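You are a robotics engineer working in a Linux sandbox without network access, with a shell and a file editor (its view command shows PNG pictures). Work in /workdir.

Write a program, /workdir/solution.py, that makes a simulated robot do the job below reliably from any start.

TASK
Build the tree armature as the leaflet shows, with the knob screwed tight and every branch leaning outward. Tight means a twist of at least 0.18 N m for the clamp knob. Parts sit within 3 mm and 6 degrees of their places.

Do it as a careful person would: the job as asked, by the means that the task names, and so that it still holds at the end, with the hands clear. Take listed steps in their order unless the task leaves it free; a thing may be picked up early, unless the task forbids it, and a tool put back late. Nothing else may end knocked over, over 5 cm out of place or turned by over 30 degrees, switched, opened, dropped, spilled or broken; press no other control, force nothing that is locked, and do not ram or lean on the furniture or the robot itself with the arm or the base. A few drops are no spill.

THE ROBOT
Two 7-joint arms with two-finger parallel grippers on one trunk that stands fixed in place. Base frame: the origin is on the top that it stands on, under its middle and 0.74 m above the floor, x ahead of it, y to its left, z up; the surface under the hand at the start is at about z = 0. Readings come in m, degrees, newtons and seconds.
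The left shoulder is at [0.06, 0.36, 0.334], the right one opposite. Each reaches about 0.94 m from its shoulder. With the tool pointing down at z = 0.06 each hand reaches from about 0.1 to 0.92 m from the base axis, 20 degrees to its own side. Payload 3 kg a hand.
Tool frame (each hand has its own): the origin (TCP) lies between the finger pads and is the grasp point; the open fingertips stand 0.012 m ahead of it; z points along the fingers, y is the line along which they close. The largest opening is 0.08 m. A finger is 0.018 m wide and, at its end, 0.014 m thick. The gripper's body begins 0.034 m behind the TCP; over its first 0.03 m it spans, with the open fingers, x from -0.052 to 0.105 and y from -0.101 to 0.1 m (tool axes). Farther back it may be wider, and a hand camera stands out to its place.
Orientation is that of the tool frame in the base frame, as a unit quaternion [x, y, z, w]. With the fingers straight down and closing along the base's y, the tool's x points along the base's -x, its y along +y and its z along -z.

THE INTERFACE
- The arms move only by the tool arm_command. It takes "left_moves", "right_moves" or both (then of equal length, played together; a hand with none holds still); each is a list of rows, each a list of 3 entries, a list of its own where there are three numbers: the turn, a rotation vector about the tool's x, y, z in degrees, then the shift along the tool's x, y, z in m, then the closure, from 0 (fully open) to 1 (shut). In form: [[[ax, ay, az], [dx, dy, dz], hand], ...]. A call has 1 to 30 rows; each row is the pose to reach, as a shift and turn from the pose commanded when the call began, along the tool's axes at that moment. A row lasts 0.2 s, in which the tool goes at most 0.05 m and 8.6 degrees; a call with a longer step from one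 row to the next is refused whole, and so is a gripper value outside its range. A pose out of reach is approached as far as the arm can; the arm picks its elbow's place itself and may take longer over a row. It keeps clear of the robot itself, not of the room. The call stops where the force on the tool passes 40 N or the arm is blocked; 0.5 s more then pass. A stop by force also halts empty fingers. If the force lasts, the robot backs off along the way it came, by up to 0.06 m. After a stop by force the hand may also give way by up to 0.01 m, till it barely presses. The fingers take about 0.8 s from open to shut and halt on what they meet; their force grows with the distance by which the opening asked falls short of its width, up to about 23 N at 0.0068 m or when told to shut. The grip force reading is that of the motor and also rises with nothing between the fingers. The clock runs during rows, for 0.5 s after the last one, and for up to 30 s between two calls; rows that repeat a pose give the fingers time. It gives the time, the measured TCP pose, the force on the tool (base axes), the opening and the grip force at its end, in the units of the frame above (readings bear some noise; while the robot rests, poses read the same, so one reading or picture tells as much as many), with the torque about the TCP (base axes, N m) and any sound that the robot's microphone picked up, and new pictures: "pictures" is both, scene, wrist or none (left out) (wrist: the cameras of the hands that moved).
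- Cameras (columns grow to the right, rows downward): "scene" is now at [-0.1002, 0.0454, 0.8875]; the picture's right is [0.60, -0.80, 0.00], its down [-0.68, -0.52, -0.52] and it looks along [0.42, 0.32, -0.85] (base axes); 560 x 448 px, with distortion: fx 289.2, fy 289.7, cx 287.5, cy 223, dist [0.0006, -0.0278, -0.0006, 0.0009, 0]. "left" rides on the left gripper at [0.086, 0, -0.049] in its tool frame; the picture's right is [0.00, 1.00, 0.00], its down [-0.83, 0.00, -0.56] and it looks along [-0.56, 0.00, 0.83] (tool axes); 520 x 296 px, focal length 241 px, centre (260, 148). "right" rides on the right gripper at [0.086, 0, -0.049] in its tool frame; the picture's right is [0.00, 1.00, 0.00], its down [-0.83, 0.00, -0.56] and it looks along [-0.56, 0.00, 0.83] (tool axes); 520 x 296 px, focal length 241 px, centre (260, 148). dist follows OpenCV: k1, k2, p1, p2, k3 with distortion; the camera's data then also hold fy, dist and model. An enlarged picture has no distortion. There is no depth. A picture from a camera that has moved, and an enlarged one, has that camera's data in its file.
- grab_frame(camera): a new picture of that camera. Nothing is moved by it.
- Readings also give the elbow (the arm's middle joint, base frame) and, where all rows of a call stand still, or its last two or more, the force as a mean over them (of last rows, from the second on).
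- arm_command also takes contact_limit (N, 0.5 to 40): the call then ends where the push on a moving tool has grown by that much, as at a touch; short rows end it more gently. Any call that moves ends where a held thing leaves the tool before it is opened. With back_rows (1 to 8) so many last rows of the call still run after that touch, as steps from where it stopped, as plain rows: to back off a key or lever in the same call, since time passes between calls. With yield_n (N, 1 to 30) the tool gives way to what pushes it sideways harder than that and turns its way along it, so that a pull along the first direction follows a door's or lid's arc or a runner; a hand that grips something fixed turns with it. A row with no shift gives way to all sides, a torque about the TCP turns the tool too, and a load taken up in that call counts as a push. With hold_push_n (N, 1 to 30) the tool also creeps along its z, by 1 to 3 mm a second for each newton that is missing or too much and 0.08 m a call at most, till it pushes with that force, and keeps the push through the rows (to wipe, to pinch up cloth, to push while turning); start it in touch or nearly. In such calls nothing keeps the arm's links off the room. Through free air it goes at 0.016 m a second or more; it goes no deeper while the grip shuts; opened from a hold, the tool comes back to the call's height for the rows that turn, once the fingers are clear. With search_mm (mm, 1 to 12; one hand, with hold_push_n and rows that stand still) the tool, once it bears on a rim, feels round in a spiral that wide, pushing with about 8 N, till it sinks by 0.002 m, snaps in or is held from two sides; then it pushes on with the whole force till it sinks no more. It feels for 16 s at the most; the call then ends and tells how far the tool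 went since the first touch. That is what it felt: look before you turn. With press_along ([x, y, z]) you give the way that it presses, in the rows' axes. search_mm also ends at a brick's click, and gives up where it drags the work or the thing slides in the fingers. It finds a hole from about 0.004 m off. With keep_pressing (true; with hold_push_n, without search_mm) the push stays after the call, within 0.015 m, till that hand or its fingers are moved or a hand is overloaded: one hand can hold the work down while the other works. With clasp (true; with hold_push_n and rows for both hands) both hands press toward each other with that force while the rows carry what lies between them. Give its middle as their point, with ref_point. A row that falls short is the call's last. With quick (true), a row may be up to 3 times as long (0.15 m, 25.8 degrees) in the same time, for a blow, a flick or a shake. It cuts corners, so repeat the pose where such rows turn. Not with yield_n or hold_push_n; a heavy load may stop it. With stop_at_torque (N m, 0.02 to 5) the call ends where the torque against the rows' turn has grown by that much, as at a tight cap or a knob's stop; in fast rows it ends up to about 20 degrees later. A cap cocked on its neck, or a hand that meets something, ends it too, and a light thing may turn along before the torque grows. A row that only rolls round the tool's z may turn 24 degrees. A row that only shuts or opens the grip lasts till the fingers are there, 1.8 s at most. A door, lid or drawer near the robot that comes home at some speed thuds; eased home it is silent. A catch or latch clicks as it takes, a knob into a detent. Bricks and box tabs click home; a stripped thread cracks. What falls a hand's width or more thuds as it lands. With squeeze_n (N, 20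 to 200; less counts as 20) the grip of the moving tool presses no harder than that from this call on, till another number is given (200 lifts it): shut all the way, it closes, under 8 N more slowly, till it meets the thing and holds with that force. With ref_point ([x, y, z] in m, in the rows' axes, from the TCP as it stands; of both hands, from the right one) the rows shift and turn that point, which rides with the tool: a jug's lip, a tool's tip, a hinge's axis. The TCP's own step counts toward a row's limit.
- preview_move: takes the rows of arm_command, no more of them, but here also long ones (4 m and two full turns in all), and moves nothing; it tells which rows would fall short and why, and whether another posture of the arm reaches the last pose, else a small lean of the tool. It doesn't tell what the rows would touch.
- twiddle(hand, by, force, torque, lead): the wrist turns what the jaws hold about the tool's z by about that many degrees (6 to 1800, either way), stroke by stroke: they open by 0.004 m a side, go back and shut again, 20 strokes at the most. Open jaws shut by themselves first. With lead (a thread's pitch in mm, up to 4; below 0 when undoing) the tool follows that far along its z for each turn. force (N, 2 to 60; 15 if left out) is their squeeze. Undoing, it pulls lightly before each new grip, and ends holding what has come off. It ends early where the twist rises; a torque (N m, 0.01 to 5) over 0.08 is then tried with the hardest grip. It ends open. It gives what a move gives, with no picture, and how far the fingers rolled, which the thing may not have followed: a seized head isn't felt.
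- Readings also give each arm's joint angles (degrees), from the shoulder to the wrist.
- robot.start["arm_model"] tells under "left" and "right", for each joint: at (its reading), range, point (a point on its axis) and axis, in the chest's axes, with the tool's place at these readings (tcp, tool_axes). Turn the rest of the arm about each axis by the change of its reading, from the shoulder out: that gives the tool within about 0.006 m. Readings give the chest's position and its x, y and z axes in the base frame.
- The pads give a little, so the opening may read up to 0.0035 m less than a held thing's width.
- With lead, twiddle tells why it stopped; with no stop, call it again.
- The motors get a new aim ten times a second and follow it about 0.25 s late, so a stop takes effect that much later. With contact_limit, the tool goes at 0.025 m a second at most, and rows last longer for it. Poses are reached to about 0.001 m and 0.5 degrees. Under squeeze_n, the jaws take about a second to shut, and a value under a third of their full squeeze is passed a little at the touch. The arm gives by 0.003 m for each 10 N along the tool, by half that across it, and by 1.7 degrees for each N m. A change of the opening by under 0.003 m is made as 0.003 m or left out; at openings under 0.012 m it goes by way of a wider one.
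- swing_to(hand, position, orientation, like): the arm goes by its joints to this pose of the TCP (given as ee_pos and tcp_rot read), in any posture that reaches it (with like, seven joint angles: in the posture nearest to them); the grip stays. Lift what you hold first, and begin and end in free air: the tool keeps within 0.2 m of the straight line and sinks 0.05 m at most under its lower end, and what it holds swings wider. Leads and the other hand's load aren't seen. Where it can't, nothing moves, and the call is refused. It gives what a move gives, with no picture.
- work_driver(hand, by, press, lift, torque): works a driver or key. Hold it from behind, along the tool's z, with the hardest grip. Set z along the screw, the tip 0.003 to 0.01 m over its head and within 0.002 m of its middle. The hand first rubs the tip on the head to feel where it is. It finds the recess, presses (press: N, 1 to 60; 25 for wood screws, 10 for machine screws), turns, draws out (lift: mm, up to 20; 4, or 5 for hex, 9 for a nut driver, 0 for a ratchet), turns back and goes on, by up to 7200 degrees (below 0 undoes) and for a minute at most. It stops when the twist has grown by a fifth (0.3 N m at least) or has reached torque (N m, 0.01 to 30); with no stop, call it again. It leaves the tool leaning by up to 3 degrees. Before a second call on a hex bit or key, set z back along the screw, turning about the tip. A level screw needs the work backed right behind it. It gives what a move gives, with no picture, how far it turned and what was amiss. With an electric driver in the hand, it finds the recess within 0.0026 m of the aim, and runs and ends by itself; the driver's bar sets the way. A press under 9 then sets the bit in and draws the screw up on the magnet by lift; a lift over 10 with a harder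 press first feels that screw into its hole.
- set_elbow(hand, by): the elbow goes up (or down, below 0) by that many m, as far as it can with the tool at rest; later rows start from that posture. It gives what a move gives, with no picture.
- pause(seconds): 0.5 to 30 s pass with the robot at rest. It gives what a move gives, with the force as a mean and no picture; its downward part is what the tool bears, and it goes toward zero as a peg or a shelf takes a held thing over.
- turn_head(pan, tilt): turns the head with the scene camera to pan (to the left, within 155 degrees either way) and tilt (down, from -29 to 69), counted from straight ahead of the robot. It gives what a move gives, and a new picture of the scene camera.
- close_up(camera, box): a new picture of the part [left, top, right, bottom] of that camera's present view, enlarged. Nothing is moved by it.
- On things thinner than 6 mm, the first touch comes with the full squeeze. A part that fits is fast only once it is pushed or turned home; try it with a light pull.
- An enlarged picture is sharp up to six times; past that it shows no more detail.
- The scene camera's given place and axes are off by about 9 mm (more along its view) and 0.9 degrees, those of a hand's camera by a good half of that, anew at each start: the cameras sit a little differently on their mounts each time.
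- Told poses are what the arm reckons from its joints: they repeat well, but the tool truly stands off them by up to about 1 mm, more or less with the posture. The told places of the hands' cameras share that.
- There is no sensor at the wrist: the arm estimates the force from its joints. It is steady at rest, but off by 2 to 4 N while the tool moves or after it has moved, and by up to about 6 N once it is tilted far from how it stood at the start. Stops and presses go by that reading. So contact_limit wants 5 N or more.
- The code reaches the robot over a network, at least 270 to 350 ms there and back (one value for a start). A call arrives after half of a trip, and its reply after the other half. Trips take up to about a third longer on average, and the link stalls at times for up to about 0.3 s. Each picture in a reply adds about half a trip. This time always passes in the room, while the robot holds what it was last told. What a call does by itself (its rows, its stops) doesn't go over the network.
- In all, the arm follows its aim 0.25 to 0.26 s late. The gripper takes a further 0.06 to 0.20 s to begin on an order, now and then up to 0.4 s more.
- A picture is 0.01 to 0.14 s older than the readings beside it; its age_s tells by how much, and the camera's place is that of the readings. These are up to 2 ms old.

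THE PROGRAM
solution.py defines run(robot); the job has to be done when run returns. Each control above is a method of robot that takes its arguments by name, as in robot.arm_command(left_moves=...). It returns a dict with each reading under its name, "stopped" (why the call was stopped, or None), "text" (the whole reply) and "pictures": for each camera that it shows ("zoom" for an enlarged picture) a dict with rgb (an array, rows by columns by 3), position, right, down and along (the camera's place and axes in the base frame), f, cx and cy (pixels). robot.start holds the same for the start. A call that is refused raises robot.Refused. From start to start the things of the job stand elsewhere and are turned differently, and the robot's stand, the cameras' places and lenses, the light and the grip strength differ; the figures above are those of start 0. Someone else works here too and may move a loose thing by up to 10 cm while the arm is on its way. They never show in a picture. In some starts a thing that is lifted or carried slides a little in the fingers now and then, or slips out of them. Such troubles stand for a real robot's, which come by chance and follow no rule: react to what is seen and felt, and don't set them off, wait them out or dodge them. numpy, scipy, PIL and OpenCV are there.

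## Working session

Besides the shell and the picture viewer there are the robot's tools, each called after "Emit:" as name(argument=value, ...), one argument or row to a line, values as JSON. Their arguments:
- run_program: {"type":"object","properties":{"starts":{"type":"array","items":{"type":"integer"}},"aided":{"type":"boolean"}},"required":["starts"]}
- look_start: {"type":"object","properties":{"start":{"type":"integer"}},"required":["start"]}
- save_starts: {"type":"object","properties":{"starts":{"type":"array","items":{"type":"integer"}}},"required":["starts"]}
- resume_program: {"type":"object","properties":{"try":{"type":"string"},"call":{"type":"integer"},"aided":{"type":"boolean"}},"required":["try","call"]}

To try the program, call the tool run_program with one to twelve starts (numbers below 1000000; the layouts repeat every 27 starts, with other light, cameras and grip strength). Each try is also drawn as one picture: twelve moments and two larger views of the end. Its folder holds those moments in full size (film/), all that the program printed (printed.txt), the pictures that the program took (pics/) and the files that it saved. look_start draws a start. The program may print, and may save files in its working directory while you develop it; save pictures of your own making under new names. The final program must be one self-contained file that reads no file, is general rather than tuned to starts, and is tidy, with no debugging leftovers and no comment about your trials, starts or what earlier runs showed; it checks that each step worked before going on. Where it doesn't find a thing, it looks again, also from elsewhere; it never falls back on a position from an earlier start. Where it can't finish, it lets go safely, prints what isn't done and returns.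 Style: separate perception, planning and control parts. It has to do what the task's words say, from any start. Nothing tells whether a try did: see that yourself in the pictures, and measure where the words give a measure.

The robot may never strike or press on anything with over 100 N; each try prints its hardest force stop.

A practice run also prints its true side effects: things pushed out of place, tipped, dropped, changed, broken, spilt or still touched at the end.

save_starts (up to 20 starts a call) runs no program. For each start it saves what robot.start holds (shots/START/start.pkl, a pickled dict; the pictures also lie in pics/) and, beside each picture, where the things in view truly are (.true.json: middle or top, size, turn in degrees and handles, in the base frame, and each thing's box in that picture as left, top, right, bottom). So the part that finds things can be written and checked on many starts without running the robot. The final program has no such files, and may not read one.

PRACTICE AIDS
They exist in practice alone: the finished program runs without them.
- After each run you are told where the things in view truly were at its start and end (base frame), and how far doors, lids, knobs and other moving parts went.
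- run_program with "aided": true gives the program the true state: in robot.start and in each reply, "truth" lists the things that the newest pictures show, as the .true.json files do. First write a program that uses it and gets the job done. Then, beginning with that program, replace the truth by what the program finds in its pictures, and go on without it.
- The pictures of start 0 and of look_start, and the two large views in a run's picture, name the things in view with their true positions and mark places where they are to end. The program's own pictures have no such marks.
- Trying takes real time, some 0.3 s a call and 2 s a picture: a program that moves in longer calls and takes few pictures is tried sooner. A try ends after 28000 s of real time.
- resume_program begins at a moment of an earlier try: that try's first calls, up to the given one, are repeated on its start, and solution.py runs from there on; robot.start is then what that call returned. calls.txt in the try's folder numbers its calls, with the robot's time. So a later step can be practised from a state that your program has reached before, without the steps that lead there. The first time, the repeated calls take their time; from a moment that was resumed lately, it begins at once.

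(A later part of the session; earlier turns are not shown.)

```bash
cd /workdir; ls; ls dev src tmp | head -120; wc -l src/*; cat dev/mk.sh
```

```text
dev
pics
runs
shots
solution.py
src
start0
tmp
dev:
__pycache__
calls.py
draw.py
ed.py
ex.py
fits.py
heldset.py
kin0.py
layouts.py
logs.py
logwrap.py
m1.py
m2.py
m3.py
meas.py
mk.sh
mont.py
mosaic.py
plans.py
plot.py
recset.py
t_br.py
t_conv.py
t_costs.py
t_flip.py
t_free.py
t_held.py
t_id.py
t_id2.py
t_leaf.py
t_lie.py
t_mock.py
t_plan.py
t_rec.py
t_ref.py
t_rod.py
t_sock.py
t_spot.py
t_support.py
t_why.py
tmp1.py
tmp2.py
tr.sh
truth.py
tune.py

src:
a_geometry.py
b_models.py
c2_scene.py
c_perception.py
d1_kinematics.py
d2_planner.py
e_control.py
f_job.py

tmp:
a.png
b.png
branchviews.pkl
d.py
exp1.py
held.pkl
held_019_start0.pkl
held_019_start1.pkl
held_019_start2.pkl
held_019_start3.pkl
held_019_start36.pkl
held_019_start38.pkl
held_019_start39.pkl
held_019_start4.pkl
held_019_start5.pkl
held_019_start6.pkl
held_019_start7.pkl
held_019_start8.pkl
held_021_start81.pkl
held_021_start82.pkl
held_021_start83.pkl
held_021_start84.pkl
held_021_start85.pkl
held_021_start86.pkl
held_021_start87.pkl
held_021_start88.pkl
held_021_start90.pkl
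held_021_start91.pkl
held_021_start93.pkl
held_021_start94.pkl
k.py
layouts.pkl
leaf.png
light_017_start0.pkl
light_017_start1.pkl
light_017_start2.pkl
light_017_start3.pkl
light_017_start4.pkl
light_017_start6.pkl
light_017_start7.pkl
light_017_start8.pkl
light_018_start0.pkl
light_018_start1.pkl
light_018_start2.pkl
light_018_start3.pkl
light_018_start36.pkl
light_018_start38.pkl
light_018_start39.pkl
light_018_start4.pkl
light_018_start5.pkl
light_018_start6.pkl
light_018_start7.pkl
light_018_start8.pkl
light_019_start0.pkl
light_019_start1.pkl
light_019_start2.pkl
light_019_start3.pkl
light_019_start36.pkl
light_019_start38.pkl
light_019_start39.pkl
light_019_start4.pkl
light_019_start5.pkl
    90 src/a_geometry.py
   348 src/b_models.py
   186 src/c2_scene.py
   458 src/c_perception.py
    81 src/d1_kinematics.py
   429 src/d2_planner.py
   152 src/e_control.py
   378 src/f_job.py
  2122 total
#!/bin/bash
cd /workdir
cat src/a_geometry.py src/b_models.py src/c_perception.py src/c2_scene.py src/d1_kinematics.py src/d2_planner.py $(ls src/e_*.py src/f_*.py 2>/dev/null) > tmp/k.py
if [ "$1" = dev ]; then cat tmp/k.py dev/logwrap.py > solution.py; fi
if [ "$1" = final ]; then cp tmp/k.py solution.py; fi
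```

```bash
cd /workdir; cat src/f_job.py
```

```text
# ----------------------------------------------------------------------- job

STATIONS = [('right', 370, 40, -90), ('right', 370, 40, 180), ('right', 370, 40, 0),
            ('left', 400, 430, 90), ('left', 400, 430, 180), ('left', 400, 430, -90), ('left', 400, 430, 0)]
MORE_STATIONS = [('left', 330, 600, 90), ('left', 330, 600, 0), ('left', 450, 250, 180), ('left', 450, 250, 0),
                 ('right', 300, 100, 0), ('right', 300, -60, 180), ('right', 450, -60, 180)]
SIDES = (180, 60, 300, 0, 120, 240)
TRIES, TIME_LIMIT = 7, 3600
AIMING_OFFSETS = [(0, 0), (0, 0), (0, 1.7), (0, -1.7), (1.7, 0), (-1.7, 0), *rectangle(4.4, 4.4), (0, 3.5), (0, -3.5)]
THREAD_LEAD, KNOB_TORQUE, KNOB_HOME = 1.25, 0.3, 142


class Job:
    """Builds the armature step by step, and looks whether each step has worked."""

    def __init__(self, robot):
        self.link = Link(robot)
        self.hands = {side: Hand(self.link, side) for side in ('left', 'right')}
        self.scene = Scene()
        self.planner = Planner(self.scene, list(self.hands.values()))
        self.done, self.knob_is_tight = [], False

    @property
    def is_late(self):
        return self.link.reading['clock'] > TIME_LIMIT

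    # Getting about

    def swing(self, route):
        """Brings a hand up and over to a route's lookout, in small hops where a long one won't do."""
        hand, planner = route.hand, self.planner
        hand.glide(planner.lookout(hand, hand.pose, hand.posture, hand.hang), 130, 180)
        hand.raise_elbow()
        if planner.can_swing(hand, route.posture) and hand.hop(route.lookout, route.posture):
            return True
        for stone in planner.stepping_stones(hand, route.posture):
            hand.hop(*stone)
        return planner.can_swing(hand, route.posture) and hand.hop(route.lookout, route.posture)

    def follow(self, route):
        """Brings a hand to a route's hover, and tells whether the arm could do so and go on."""
        hand = route.hand
        if np.isinf(route.cost):
            return False
        try:
            near = hand.is_near(route.hover, angle=12) or self.swing(route)
            if near and hand.can_follow([route.hover, route.goal, route.hover, route.lookout]):
                hand.glide(route.hover)
                return True
        except Blocked:
            self.planner.failed.append(route)
            raise
        self.planner.failed.append(route)
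        return False

    def travel(self, route):
        """Follows a route with the other hand out of the way."""
        for hand, parking in self.planner.parking.items():
            if hand is not route.hand and not hand.is_near(parking.goal, 10, 10) and not self.follow(parking):
                raise Trouble(f'the {hand.side} hand does not get out of the way')
        return self.follow(route)

    def attempt(self, action, *arguments):
        """Repeats an action after a trouble, a few times at most."""
        for number in range(1, TRIES + 1):
            try:
                for hand in self.hands.values() if number > 1 else ():
                    hand.back_off()
                return action(*arguments)
            except Trouble as trouble:
                if number == TRIES or (number > 1 and self.is_late):
                    raise
                print(f'Trying again: {trouble}')

    # Looking

    def stations(self, places):
        for side, x, y, yaw in places:
            yield self.planner.station(self.hands[side], pointing_down(x, y, 320, yaw))

    def survey(self):
        views = [route.hand.look() for route in self.stations(STATIONS) if self.travel(route)]
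        self.scene.calibrate(views)
        self.search(views, MORE_STATIONS)
        self.planner.fence_in()

    def search(self, views=(), places=STATIONS + MORE_STATIONS):
        """Looks round where a thing was missed, then from one place after another, till none is missing."""
        views, missing = list(views), self.scene.missing
        nearby = (self.planner.overlooking(thing.missed_at[0][:3, 3], yaw)
                  for thing in missing() if thing.missed_at for yaw in SIDES)
        for route in itertools.chain(nearby, self.stations(places)) if missing() else ():
            if self.travel(route):
                views.append(route.hand.look())
                if len(views) < 7 or len(views) % 3 == 0:
                    self.scene.find(views, 0.7 if len(views) < 4 else 0.6)
            if not missing() or self.is_late:
                break
        self.scene.find(views, 0.5)
        if self.scene.leaflet in missing():
            self.scene.things.remove(self.scene.leaflet)
        if missing():
            raise Trouble('not found: ' + ', '.join(thing.name for thing in missing()))

    def sight(self, hand, thing, focus=None):
        """Finds a thing exactly, from the one on the table upwards. Tells whether it was seen."""
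        scene, root = self.scene, thing.root
        view = hand.look(root.corners)
        if scene.shows(view, root) and not scene.verify(view, root):
            root.lose()
            return False
        if thing is root:
            return True
        view = hand.look(thing.corners if focus is None else focus)
        if thing is not scene.post and thing.rides_on(scene.post):
            scene.verify(view, scene.post)
        return scene.verify(view, thing)

    def sight_load(self, hand):
        """Measures how the part sits in the fingers, and tells whether it was seen clearly."""
        return self.scene.refit(hand.look(hand.load.corners), hand.load, HELD_SLACK, hand.pose)

    # Handling parts

    def reach(self, part, onward=None, tilts=TILTS, rough=False):
        """Brings a hand down round a part, after a close look at it."""
        seen = False
        for _ in range(8):
            self.search()
            route = self.planner.picking(part, onward, tilts, rough=rough)
            if route is None:
                self.make_room(part, onward)
            elif seen and route.hand.is_near(route.hover, 15):
                break
            seen = route is not None and self.travel(route)
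            if seen:
                route.hand.set_jaws(route.grip.opening)
                if not self.sight(route.hand, part):
                    self.miss(part)
                seen = part.pose is not None
        else:
            raise Trouble(f'the {part.name} is not seen clearly')
        hand = route.hand
        if hand.asked_opening != route.grip.opening:
            hand.set_jaws(route.grip.opening)
        hand.glide(route.hover)
        hand.feel(route.goal)
        if not hand.is_near(route.goal, 4, 2):
            self.planner.failed.append(route)
            self.miss(part)
            raise Trouble(f'the fingers did not get round the {part.name}')
        return route

    def take(self, part, onward, rough=False):
        """Grips a part, and gives the hand that holds it."""
        route = self.reach(part, onward, rough=rough)
        if not route.hand.grasp(part, route.grip):
            self.planner.failed.append(route)
            part.lose()
            raise Trouble(f'the grip missed the {part.name}')
        return route.hand

    def holds(self, part):
        return part.carrier in self.hands.values()

    def done_parts(self):
        return [step.part for step in self.done]

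    def miss(self, part):
        """Has a part looked for anew, unless it is built in already."""
        if part not in self.done_parts():
            part.lose()

    def make_room(self, part, onward):
        """Moves a part that has no usable grip, or else a neighbour of it."""
        planner, loose = self.planner, part.carrier is None and part.kind is not BOARD
        step = planner.relaying(part, onward) if loose else None
        if loose and part in self.scene.branches:
            step = step or planner.shelving(part)
        if loose and part not in self.scene.small_parts:
            step = step or planner.freeing(part)
        step = step or planner.clearing(part)
        if step is None or self.is_late:
            planner.failed.clear()
            self.miss(part)
            raise Trouble(f'the {part.name} is out of reach')
        if step.carrier is TABLE:
            self.set_down(step)
        else:
            self.mount(step)

    def fetch(self, step):
        """Lifts a step's part, unless it is held already, and brings it over a seat."""
        part = step.part
        if not self.holds(part):
            self.empty_hands()
            hand = self.take(part, self.planner.carrying(step), step.rough)
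            part.likely += step.landings()
            hand.glide(raised(hand.aim, HOVER))
        self.search()
        for _ in range(4):
            seat, route = self.planner.delivering(step)
            if self.travel(route):
                return route.hand, seat
        raise Trouble(f'there is no way for the {part.name} to its place')

    def set_down(self, step):
        hand, seat = self.fetch(step)
        hand.feel(step.pose(seat, step.release if step.rough else -2) @ inverse(step.part.local))
        hand.release(None, seat)
        if step.rough:
            step.part.lose()

    def empty_hands(self, rough=False):
        """Puts down what a hand still holds, neatly if the grip allows it."""
        for hand in self.hands.values():
            if hand.load:
                step = self.planner.setting_down(hand.load)
                if rough or self.planner.delivering(step)[1].cost > COST_LIMIT:
                    hand.load.put(hand, hand.load.seat)
                    step = self.planner.setting_down(hand.load, rough=True)
                self.set_down(step)

    def insert(self, hand, step, seat, offset):
        """Lowers the held part onto its seat, and tells whether it went on.

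        Where it stops on the rim, that height tells its distance from the camera better than a picture,
        or how far it has slid down the fingers.
        """
        def tool(height):
            return step.pose(seat, height) @ shift(*offset) @ inverse(part.local)

        part = step.part
        hand.glide(tool(step.hover))
        hand.feel(tool(step.release or -4))
        height = difference(step.pose(seat, 0), part.pose)[2]
        if height < step.release + min(9, step.entry - 1):
            return True
        error = step.entry - 1 - height
        way = unit(part.pose[:3, 3] - (hand.pose @ hand.camera.mount)[:3, 3]) if error > -8 else hand.pose[:3, 2]
        if -30 < error < 8 and abs(error) > 1.5 and way[2] < -0.5:
            part.pose = frame(way / way[2] * error) @ part.pose
        hand.glide(raised(hand.pose, max(step.hover - height, 20)))
        return False

    # The steps

    def place_board(self):
        """Drags the board to where both hands can work over it."""
        board = self.scene.board
        self.empty_hands()
        for _ in range(8):
            self.search()
            drag = self.planner.dragging()
            if drag is None:
                return
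            lane, offset, in_the_way = drag
            if in_the_way:
                self.set_down(self.planner.setting_down(in_the_way[0], lane))
                continue
            start = board.pose
            hand = self.take(board, functools.partial(self.planner.pushing, offset=offset))
            if distance(start, board.pose) < 8:
                hand.feel(frame(offset) @ hand.aim, 25)
            hand.release(None, board.pose)
            self.sight(hand, board)

    def mount(self, step):
        """Puts a step's part in its seat, and makes sure that it is there."""
        part = step.part
        for offset in AIMING_OFFSETS:
            self.search()
            if not self.holds(part) and step.is_done():
                part.hand_to(step.carrier)
                return
            if self.holds(part) and self.planner.delivering(step)[1].cost > COST_LIMIT:
                self.empty_hands()
            hand, seat = self.fetch(step)
            mouth = [(x, y, z) for x, y in rectangle(50, 50) for z in (-30, 5)]
            self.sight(hand, step.carrier, apply(step.pose(seat, step.entry), mouth))
            if step.carrier.pose is None:
                continue
            seen = self.sight_load(hand)
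            if self.insert(hand, step, seat, offset):
                hand.release(step.carrier, seat)
                if not (self.sight(hand, part) and step.is_done()):
                    part.lose()
            elif not seen:
                self.empty_hands(rough=True)
        self.empty_hands()
        part.lose()
        raise Trouble(f'the {part.name} does not go on')

    def tighten(self):
        """Screws the knob down till the twist rises, and looks whether it is home."""
        knob = self.scene.knob
        hand = self.reach(knob, tilts=(0,)).hand
        height = hand.pose[2, 3]
        stiff = any(hand.screw(600, THREAD_LEAD, KNOB_TORQUE) for _ in range(10))
        reckoned = max(KNOB_HOME, knob.local[2, 3] + hand.pose[2, 3] - height)
        knob.put(knob.carrier, shift(z=KNOB_HOME if stiff else reckoned))
        hand.glide(raised(hand.pose, HOVER))
        self.sight(hand, knob)
        if not stiff or knob.local[2, 3] > KNOB_HOME + 3:
            raise Trouble('the knob is not tight')
        self.knob_is_tight = True

    def complete(self, step):
        if step not in self.done:
            self.attempt(self.mount, step)
            self.done.append(step)

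    def add_branches(self, steps):
        """Mounts branches. One that gives trouble gets a second turn after the others."""
        for step in 2 * steps:
            try:
                self.scene.put_off.discard(step.part)
                self.complete(step)
            except Trouble as trouble:
                print(f'Leaving a branch for now: {trouble}')
                self.scene.put_off.add(step.part)

    def inspect(self):
        """Looks at the branches from all sides. One that is not seen in its place no longer counts as done."""
        scene = self.scene
        doubtful = [step for step in self.done if step.part in scene.branches]
        self.empty_hands()
        for yaw in SIDES:
            self.search()
            route = self.planner.overlooking(scene.board.middle, yaw)
            if doubtful and self.travel(route) and self.sight(route.hand, scene.post):
                view = route.hand.look(np.vstack([step.part.corners for step in doubtful]))
                doubtful = [step for step in doubtful if not (scene.verify(view, step.part) and step.is_done())]
        for step in doubtful:
            self.done.remove(step)
            step.part.lose()

    def build(self):
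        scene = self.scene
        self.attempt(self.survey)
        self.attempt(self.place_board)
        for step in trunk_steps(scene):
            self.complete(step)
        self.attempt(self.tighten)
        long_steps = branch_steps(scene.long_branches, scene.lower_hub, 43)
        short_steps = branch_steps(scene.short_branches, scene.upper_hub, 26)
        for _ in range(3):
            self.add_branches(long_steps)
            self.add_branches(short_steps)
            self.attempt(self.inspect)
            if not self.left_to_do() or self.is_late:
                break

    def withdraw(self):
        """Lets go of everything, and takes both hands clear."""
        self.scene.things = self.scene.known()
        self.empty_hands()
        for hand, parking in self.planner.parking.items():
            hand.back_off()
            self.follow(parking)

    def left_to_do(self):
        scene = self.scene
        parts = [scene.post, *scene.small_parts, *scene.branches]
        tasks = [f'fit the {part.name}' for part in parts if part not in self.done_parts()]
        return tasks + ['tighten the knob'] * (not self.knob_is_tight)


def run(robot):
    job = Job(robot)
    for phase in (job.build, lambda: job.attempt(job.withdraw)):
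        try:
            phase()
        except Trouble as trouble:
            print(f'Giving up: {trouble}')
    print('Not done: ' + ', '.join(job.left_to_do()) if job.left_to_do() else 'The armature is built.')
```

```bash
cd /workdir; cat src/a_geometry.py src/b_models.py
```

```text
"""Builds the tree armature: post, rings, hubs, spacer, knob and branches.

Lengths are in mm and poses are 4 x 4 matrices in the base frame. The file has
six parts: geometry, models, perception, planning, control and the job itself.
"""
import functools
import itertools

import cv2
import numpy as np
from scipy.spatial.transform import Rotation

X, Y, Z = np.eye(3)


# ------------------------------------------------------------------ geometry

def first(pair):
    return pair[0]


def frame(position=(0, 0, 0), rotation=np.eye(3)):
    pose = np.zeros(np.shape(position)[:-1] + (4, 4)) + np.eye(4)
    pose[..., :3, :3], pose[..., :3, 3] = rotation, position
    return pose


def shift(x=0.0, y=0.0, z=0.0):
    return frame((x, y, z))


def turn(axis, degrees):
    return frame(rotation=spin(axis, np.radians(degrees)))


def spin(axis, angle):
    """Rotation matrices about one axis, for one angle or an array of them (radians)."""
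    cross = np.cross(np.eye(3), axis)
    angle = np.asarray(angle)[..., None, None]
    return np.eye(3) + np.sin(angle) * cross + (1 - np.cos(angle)) * (cross @ cross)


def inverse(pose):
    return np.linalg.inv(pose)


def apply(pose, points):
    return np.asarray(points) @ pose[:3, :3].T + pose[:3, 3]


def unit(vectors):
    return vectors / np.maximum(np.linalg.norm(vectors, axis=-1, keepdims=True), 1e-9)


def nudge(step):
    """The pose change for a shift (mm) and a rotation vector (degrees), or for several such rows."""
    return frame(step[..., :3], Rotation.from_rotvec(step[..., 3:], degrees=True).as_matrix())


def difference(start, goal):
    """Shift and rotation vector that lead from one pose to another, in the first one's axes."""
    change = inverse(start) @ goal
    return np.r_[change[:3, 3], Rotation.from_matrix(change[:3, :3]).as_rotvec(degrees=True)]


def between(start, goal, share):
    """The pose at a share of the straight way from one pose to another, or the poses at several shares."""
    return start @ nudge(np.multiply.outer(share, difference(start, goal)))


def distance(a, b):
    return np.linalg.norm(a[:3, 3] - b[:3, 3])


def raised(pose, height):
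    return shift(z=height) @ pose


def heading(pose):
    return np.degrees(np.arctan2(pose[1, 0], pose[0, 0]))


def lean(pose):
    return np.degrees(np.arccos(np.clip(pose[2, 2], -1, 1)))


def pointing_down(x, y, z, yaw):
    """A tool pose with the fingers down and the camera towards the given direction."""
    return shift(x, y, z) @ turn(Z, yaw) @ turn(X, 180)


# -------------------------------------------------------------------- models

def rectangle(length, width):
    return np.array([(1, 1), (-1, 1), (-1, -1), (1, -1)]) * (length / 2, width / 2)


def circle(diameter, count=36):
    angles = np.arange(count) * 2 * np.pi / count
    return np.c_[np.cos(angles), np.sin(angles)] * diameter / 2


def level(outline, z):
    return np.c_[outline, np.full(len(outline), z)]


class Shape:
    """Convex solids, and sample points along the edges that a camera can see.

    A row of `samples` holds a point, the edge's direction, the normals of the two faces
    that meet there and the point at which its visibility is tested. A smooth edge lies
    on a round wall and shows only where it is the outline. Each counts up to a range.
    """

    def __init__(self, spacing=2.5):
        self.spacing, self.range = spacing, np.inf
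        self.samples, self.smooth, self.ranges = np.zeros((0, 5, 3)), np.zeros(0, bool), np.zeros(0)
        self.planes, self.first_planes, self.solids = np.zeros((0, 4)), [], []
        self.corners, self.middle, self.radius = np.zeros((0, 3)), np.zeros(3), 0.0

    def edge(self, a, b, one, other, smooth=False, offset=0):
        count = max(1, round(np.linalg.norm(b - a) / self.spacing) - 1)
        points = np.linspace(a, b, count + 2)[1:-1]
        rows = np.stack(np.broadcast_arrays(points, unit(b - a), one, other, points + offset), 1)
        self.samples = np.concatenate([self.samples, rows])
        self.smooth, self.ranges = np.r_[self.smooth, [smooth] * count], np.r_[self.ranges, [self.range] * count]

    def prism(self, outline, low, high, place=np.eye(4), edges=('foot', 'wall', 'top'), solid=True):
        foot, top = apply(place, level(outline, low)), apply(place, level(outline, high))
        up = place[:3, 2]
        walls = unit(np.cross(np.roll(foot, -1, 0) - foot, up))
        for i in range(len(outline)):
            if 'foot' in edges:
                self.edge(foot[i - 1], foot[i], walls[i - 1], -up)
            if 'top' in edges:
                self.edge(top[i - 1], top[i], walls[i - 1], up)
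            if 'wall' in edges:
                self.edge(foot[i], top[i], walls[i - 1], walls[i], smooth=len(outline) > 8)
        if solid:
            self.solid(foot, top)
        return self

    def solid(self, foot, top):
        up = unit(top[0] - foot[0])
        normals = np.vstack([unit(np.cross(np.roll(foot, -1, 0) - foot, up)), up, -up])
        self.first_planes.append(len(self.planes))
        self.planes = np.vstack([self.planes, np.c_[normals, (normals * np.vstack([foot, top[0], foot[0]])).sum(1)]])
        self.solids.append(np.vstack([foot, top]))
        self.corners = np.vstack(self.solids)
        self.middle = (self.corners.min(0) + self.corners.max(0)) / 2
        self.radius = np.linalg.norm(self.corners - self.middle, axis=1).max()

    def join(self, other, place):
        samples = other.samples @ place[:3, :3].T
        samples[:, ::4] += place[:3, 3]
        self.samples = np.concatenate([self.samples, samples])
        self.smooth, self.ranges = np.r_[self.smooth, other.smooth], np.r_[self.ranges, other.ranges]
        for corners in other.solids:
            self.solid(*np.split(apply(place, corners), 2))

    def hole(self, mouth, z, bore=None, depth=0.0, up=Z):
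        """The rim of a hole in the face at height z and, below it, the end of its chamfer."""
        rim = level(mouth, z)
        for i in range(len(rim)):
            self.edge(rim[i - 1], rim[i], up, up)
            if bore is not None:
                inner = level(bore, z - depth * up[2])
                self.edge(inner[i - 1], inner[i], up, up, offset=depth * up)
        return self

    def socket(self, outer, mouth, bore, low, high, at=(0, 0)):
        self.prism(rectangle(outer, outer) + at, low, high)
        return self.hole(rectangle(mouth, mouth) + at, high, rectangle(bore, bore) + at, (mouth - bore) / 2)

    def gap(self, points):
        """About how far points lie outside the nearest solid."""
        heights = points @ self.planes[:, :3].T - self.planes[:, 3]
        return np.maximum.reduceat(heights, self.first_planes, axis=1).min(1)

    def hides(self, points, eye):
        """Which points are hidden from the eye by one of the solids."""
        inside = self.planes[:, 3] - 0.15 - points @ self.planes[:, :3].T
        slope = unit(eye - points) @ self.planes[:, :3].T
        reach = inside / np.where(np.abs(slope) < 1e-9, 1e-9, slope)
        enter = np.maximum.reduceat(np.where(slope < 0, reach, -np.inf), self.first_planes, axis=1)
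        leave = np.minimum.reduceat(np.where(slope < 0, np.inf, reach), self.first_planes, axis=1)
        ahead = enter < np.linalg.norm(eye - points, axis=1)[:, None]
        return ((enter < leave) & (leave > 0.3) & ahead).any(1)

    def shown_to(self, eye):
        """Which of the edge samples an eye can see."""
        points, _, one, other, probes = np.moveaxis(self.samples, 1, 0)
        facing = [((eye - points) * normal).sum(1) > 0 for normal in (one, other)]
        shown = np.where(self.smooth, facing[0] != facing[1], facing[0] | facing[1])
        shown &= np.linalg.norm(eye - points, axis=1) < self.ranges
        shown[shown] = ~self.hides(probes[shown], eye)
        return shown


class Kind:
    """A sort of thing: its shape, how it is spotted from above and how it is gripped.

    `inside` and `outside` are points that do and don't show its colour. It looks the same
    after a turn by `symmetry` degrees. `rests` are the turns in which it lies after a fall.
    """

    def __init__(self, shape, colour=None, inside=(), outside=(), symmetry=360, grips=(), rests=(np.eye(4),)):
        self.shape, self.colour, self.symmetry, self.grips = shape, colour, symmetry, grips
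        self.inside, self.outside = np.array(inside, float), np.array(outside, float)
        self.rests = [raised(rest, -apply(rest, shape.corners)[:, 2].min(initial=0)) for rest in rests]

    def resting(self, pose):
        """The pose of resting on the table that is nearest to a pose."""
        rests = [rest @ turn(Z, angle) for rest in self.rests for angle in range(0, 360, self.symmetry or 360)]
        rest = max(rests, key=lambda rest: rest[2, :3] @ pose[2, :3])
        rest = turn(Z, heading(pose @ inverse(rest))) @ rest
        return shift(*(apply(pose, self.shape.middle) - apply(rest, self.shape.middle))[:2]) @ rest

    def settled(self, pose, tolerance=4):
        """The pose made exact if it is about one of resting on the table, else None."""
        rest, corners = self.resting(pose), self.shape.corners
        return rest if np.abs(apply(pose, corners) - apply(rest, corners)).max() < tolerance else None


def opening_for(width):
    return min(2 * width, width + 18, 80)


class Grip:
    """A tool pose in a thing's frame, the thing's width there, a price for choosing it
    and the jaws' opening round it. Caught askew, the thing may be wider by `spread`."""

    def __init__(self, pose, width, cost=0.0, opening=None, spread=0.0):
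        self.pose, self.width, self.cost, self.spread = pose, width, cost, spread
        self.opening = opening or opening_for(width)

    def variant(self, tilt, narrow):
        """The grip leaning about its closing line, with the fingertips no deeper than before."""
        lift = 12 * np.cos(np.radians(tilt)) + 9 * abs(np.sin(np.radians(tilt))) - 12
        cost = self.cost + (tilt / 22) ** 2 + (tilt < 0) + 2 * narrow
        opening = self.width + self.spread + 7 if narrow else self.opening
        return Grip(self.pose @ shift(z=-lift) @ turn(Y, tilt), self.width, cost, opening, self.spread)


def grips_round(z, width, step, first=0, cost=0.0):
    return [Grip(pointing_down(0, 0, z, yaw), width, cost) for yaw in range(first, 360, step)]


def side_grips(place, width, cost=0.0):
    """Grips for a square rod that has fallen over, from each of its sides."""
    return [Grip(place @ turn(Z, side) @ frame((0, 14 + extra - width / 2, 0), np.c_[-Z, X, -Y]),
                 width, 3.5 + cost + extra, width + 13) for side in range(0, 360, 90) for extra in (0, 2)]


def square_ring(side):
    corners = rectangle(side, side)
    return np.vstack([corners, (corners + np.roll(corners, 1, 0)) / 2])


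def make_board():
    shape = Shape(7).prism(rectangle(169.4, 169.4), 0, 20).prism(rectangle(90, 90), 20, 24, edges=('top',))
    shape.spacing = 2.5
    shape.socket(25.6, 19.6, 16.3, 24, 45)
    inside = np.vstack([square_ring(110), square_ring(155)])
    outside = np.vstack([square_ring(70), square_ring(205)])
    return Kind(shape, 'wood', level(inside, 20), level(outside, 20), 90, grips_round(44, 25.6, 90))


def make_post():
    square = rectangle(15.7, 15.7)
    shape = Shape().prism(square, 0, 20.2).prism(rectangle(28, 28), 20.2, 24.2)
    shape.prism(circle(8, 12), 141.2, 152.8, edges=('wall', 'top'))
    shape.prism(square, 24.2, 141.2, edges=('top',))
    shape.spacing = 5
    shape.prism(square, 24.2, 141.2, edges=('wall',), solid=False)
    grips = grips_round(125, 16, 90)
    for z, cost in ((105, 0), (125, 1), (65, 2)):
        grips += side_grips(shift(z=z), 16, cost)
    return Kind(shape, 'grey', np.outer(range(5, 140, 10), Z), symmetry=90, grips=grips, rests=[turn(Y, 93)])


def make_ring(diameter):
    shape = Shape().prism(circle(diameter), 1, 15, edges=('foot', 'wall')).hole(circle(diameter - 2), 16)
    shape.spacing = 1.5
    shape.hole(rectangle(19.2, 19.2), 16, rectangle(16.6, 16.6), 1.3)
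    inside, outside = circle(diameter - 7, 16), np.vstack([circle(diameter + 10, 16), circle(4, 6)])
    return Kind(shape, 'brown', level(inside, 16), level(outside, 16), 90, grips_round(17, diameter, 30))


def make_hub(colour, count, radius, grips):
    shape = Shape().socket(26, 19.2, 16.6, 0, 20)
    inside = [square_ring(22)]
    for at in circle(2 * radius, count):
        shape.socket(18, 12.5, 10, 0, 20, at)
        arm = rectangle(radius - 22, 10) + (radius / 2 + 2, 0)
        shape.prism(arm, 0, 13.5, turn(Z, np.degrees(np.arctan2(at[1], at[0]))), ('top',) if count > 2 else ())
        inside += [square_ring(14) + at, [at * 0.55]]
    inside = np.vstack(inside)
    around = np.vstack([circle(size, 24) for size in (44, 64, 84, 2 * radius + 36)])
    outside = around[np.abs(shape.gap(level(around, 10)) - 12) < 6]
    return Kind(shape, colour, level(inside, 18), level(outside, 18), 360 // count, grips)


def make_spacer():
    shape = Shape().socket(24, 19.2, 16.6, 0, 30)
    shape.hole(rectangle(19.2, 19.2), 0, rectangle(16.6, 16.6), 1.3, -Z)
    inside = np.vstack([square_ring(18), square_ring(8)])
    grips = grips_round(24, 24, 90) + side_grips(shift(z=20), 24)
    return Kind(shape, 'dark', level(inside, 26), level(circle(46, 16), 26), 90, grips, [np.eye(4), turn(Y, 90)])


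def make_knob():
    shape = Shape().prism(circle(22.5, 24), 0, 8, edges=('foot', 'wall')).prism(circle(30), 8, 20)
    shape.hole(circle(8, 16), 20)
    inside = np.vstack([circle(23, 12), circle(10, 4)])
    return Kind(shape, 'dark', level(inside, 16), level(circle(44, 16), 16), 0, grips_round(19, 30, 30))


def make_branch(pieces, holds):
    """A square rod that bends towards +x; a piece is its length and its angle from upright.

    Standing, it is gripped from above at a hold (x, z and the camera's side); lying, from the side that is up.
    """
    shape, start, inside = Shape(), np.zeros(3), []
    grips = [Grip(pointing_down(x, 0, z, yaw), 9, 0 if yaw else 2) for x, z, yaw in holds]
    for i, (length, angle) in enumerate(pieces):
        place = frame(start) @ turn(Y, angle)
        shape.spacing = 1.3
        shape.prism(rectangle(9, 9), 0, length, place, ('foot',) * (i == 0) + ('top',) * (i == len(pieces) - 1))
        shape.spacing = 3
        shape.prism(rectangle(9, 9), 0, length, place, ('wall',), solid=False)
        start = apply(place, length * Z)
        inside += [apply(place, share * length * Z) for share in (0.1, 0.3, 0.5, 0.7, 0.9)]
        grips += side_grips(place @ shift(z=length - 17), 9, 0 if i else 2)
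    shape.spacing, shape.range = 1, 170
    shape.prism(rectangle(9, 9), 0, 1, edges=('foot',), solid=False)
    return Kind(shape, 'grey', inside, grips=grips, rests=[turn(X, 90), turn(X, -90)])


def make_holder():
    shape = Shape(7).prism(rectangle(280, 73), 0, 22)
    shape.spacing, shape.range = 2.5, 250
    for slot in SLOTS:
        shape.hole(rectangle(10.4, 10.4) + slot[:2, 3], 22)
    along = np.arange(-130, 131, 20)
    inside = [(u, v) for u in along for v in (-28, 28)]
    outside = [(u, v) for u in along for v in (-50, 50)] + [(u, v) for u in (-152, 152) for v in range(-25, 26, 10)]
    return Kind(shape, 'brown', level(inside, 22), level(outside, 22), 180)


def make_leaflet():
    """A sheet on a stand, facing -y. It is spotted by the boards that are printed on it."""
    sheet = shift(y=-96.5) @ turn(X, 63)
    shape = Shape(5)
    side = np.array([(-96.5, 0), (96.5, 0), (96.5, 200), (40, 268)])
    shape.prism(side, -210, 210, frame(rotation=np.c_[Y, Z, X]), edges=())
    shape.prism(rectangle(420, 297) + (0, 148.5), -1, 0, sheet, ('top',), solid=False)
    for patch in ([(112, 29), (188, 29), (188, 106), (112, 106)], [(5, 44), (59, 20), (97, 52), (48, 73)],
                  [(-198, 191), (-143, 169), (-102, 200), (-158, 222)]):
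        shape.prism(np.array(patch), -1, 0, sheet, ('top',), solid=False)
    inside = {40: (-160, -70, -28, 25, 78, 122, 178), 92: (122, 135, 165, 178), 174: (-75, -22, 22, 78, 124, 172)}
    outside = {40: (-105, -3, 103, 198), 92: (-180, -120, -95, -5, 10, 95, 198), 174: (-195, -102, 0, 103, 195)}
    inside, outside = (apply(sheet, [(u, v, 0) for v in rows for u in rows[v]]) for rows in (inside, outside))
    return Kind(shape, 'wood', inside, outside)


def make_fingers(opening):
    """The two fingers in the tool's frame, a little oversize."""
    shape = Shape()
    for side in (1, -1):
        for width, thick, out, low, high in ((20, 16, 7.5, -13, 13), (24, 20, 16, -36, -10)):
            shape.prism(rectangle(width, thick) + (0, side * (opening / 2 + out)), low, high, edges=())
    return shape


SLOTS = [shift(x, -8.5, 5) for x in range(-120, 71, 38)]
BOARD, HOLDER, LEAFLET, POST = make_board(), make_holder(), make_leaflet(), make_post()
RINGS = [make_ring(diameter) for diameter in (58, 48, 38)]
FOUR_WAY_HUB = make_hub('green', 4, 43, grips_round(18, 36.5, 90, 45))
TWO_WAY_HUB = make_hub('yellow', 2, 26, grips_round(18, 26, 180) + grips_round(18, 70, 180, 90, cost=2))
SPACER, KNOB = make_spacer(), make_knob()
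LONG_BRANCH = make_branch([(43, 0), (45.5, 58), (39, 29)], holds=[(12, 50, 0), (49, 86, 180)])
SHORT_BRANCH = make_branch([(43, 0), (40.4, 40)], holds=[(10, 55, 0), (12, 57.5, 180)])


class Thing:
    """One thing. It rides with its carrier, if it has one. Its pose is None while unknown.

    `local` is its pose on the carrier, and `seat` the one in which it was put there. `missed_at`
    are the poses in which it was missed since it was last gripped, `likely` those in which it
    may end if it slips, and `views` the pictures in which it was found again.
    """

    def __init__(self, name, kind, carrier=None, local=None):
        self.name, self.kind, self.shape = name, kind, kind.shape
        self.carrier, self.local, self.seat = carrier, local, local
        self.missed_at, self.likely, self.views = [], [], []

    @property
    def pose(self):
        if self.carrier is None:
            return self.local
        return None if self.carrier.pose is None else self.carrier.pose @ self.local

    @pose.setter
    def pose(self, pose):
        self.local = pose if self.carrier is None else inverse(self.carrier.pose) @ pose

    @property
    def middle(self):
        return apply(self.pose, self.shape.middle)

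    @property
    def corners(self):
        return apply(self.pose, self.shape.corners)

    @property
    def root(self):
        """The thing on the table that this one stands on, or itself."""
        return self.carrier.root if isinstance(self.carrier, Thing) else self

    def rides_on(self, other):
        return self is other or (isinstance(self.carrier, Thing) and self.carrier.rides_on(other))

    def put(self, carrier, seat):
        self.carrier, self.local, self.seat = carrier, seat, seat

    def hand_to(self, carrier):
        self.put(carrier, inverse(carrier.pose) @ self.pose)

    def lose(self):
        if self.pose is not None:
            self.missed_at.append(self.pose)
            self.put(None, None)

    def gap(self, points):
        return self.shape.gap(apply(inverse(self.pose), points))
```

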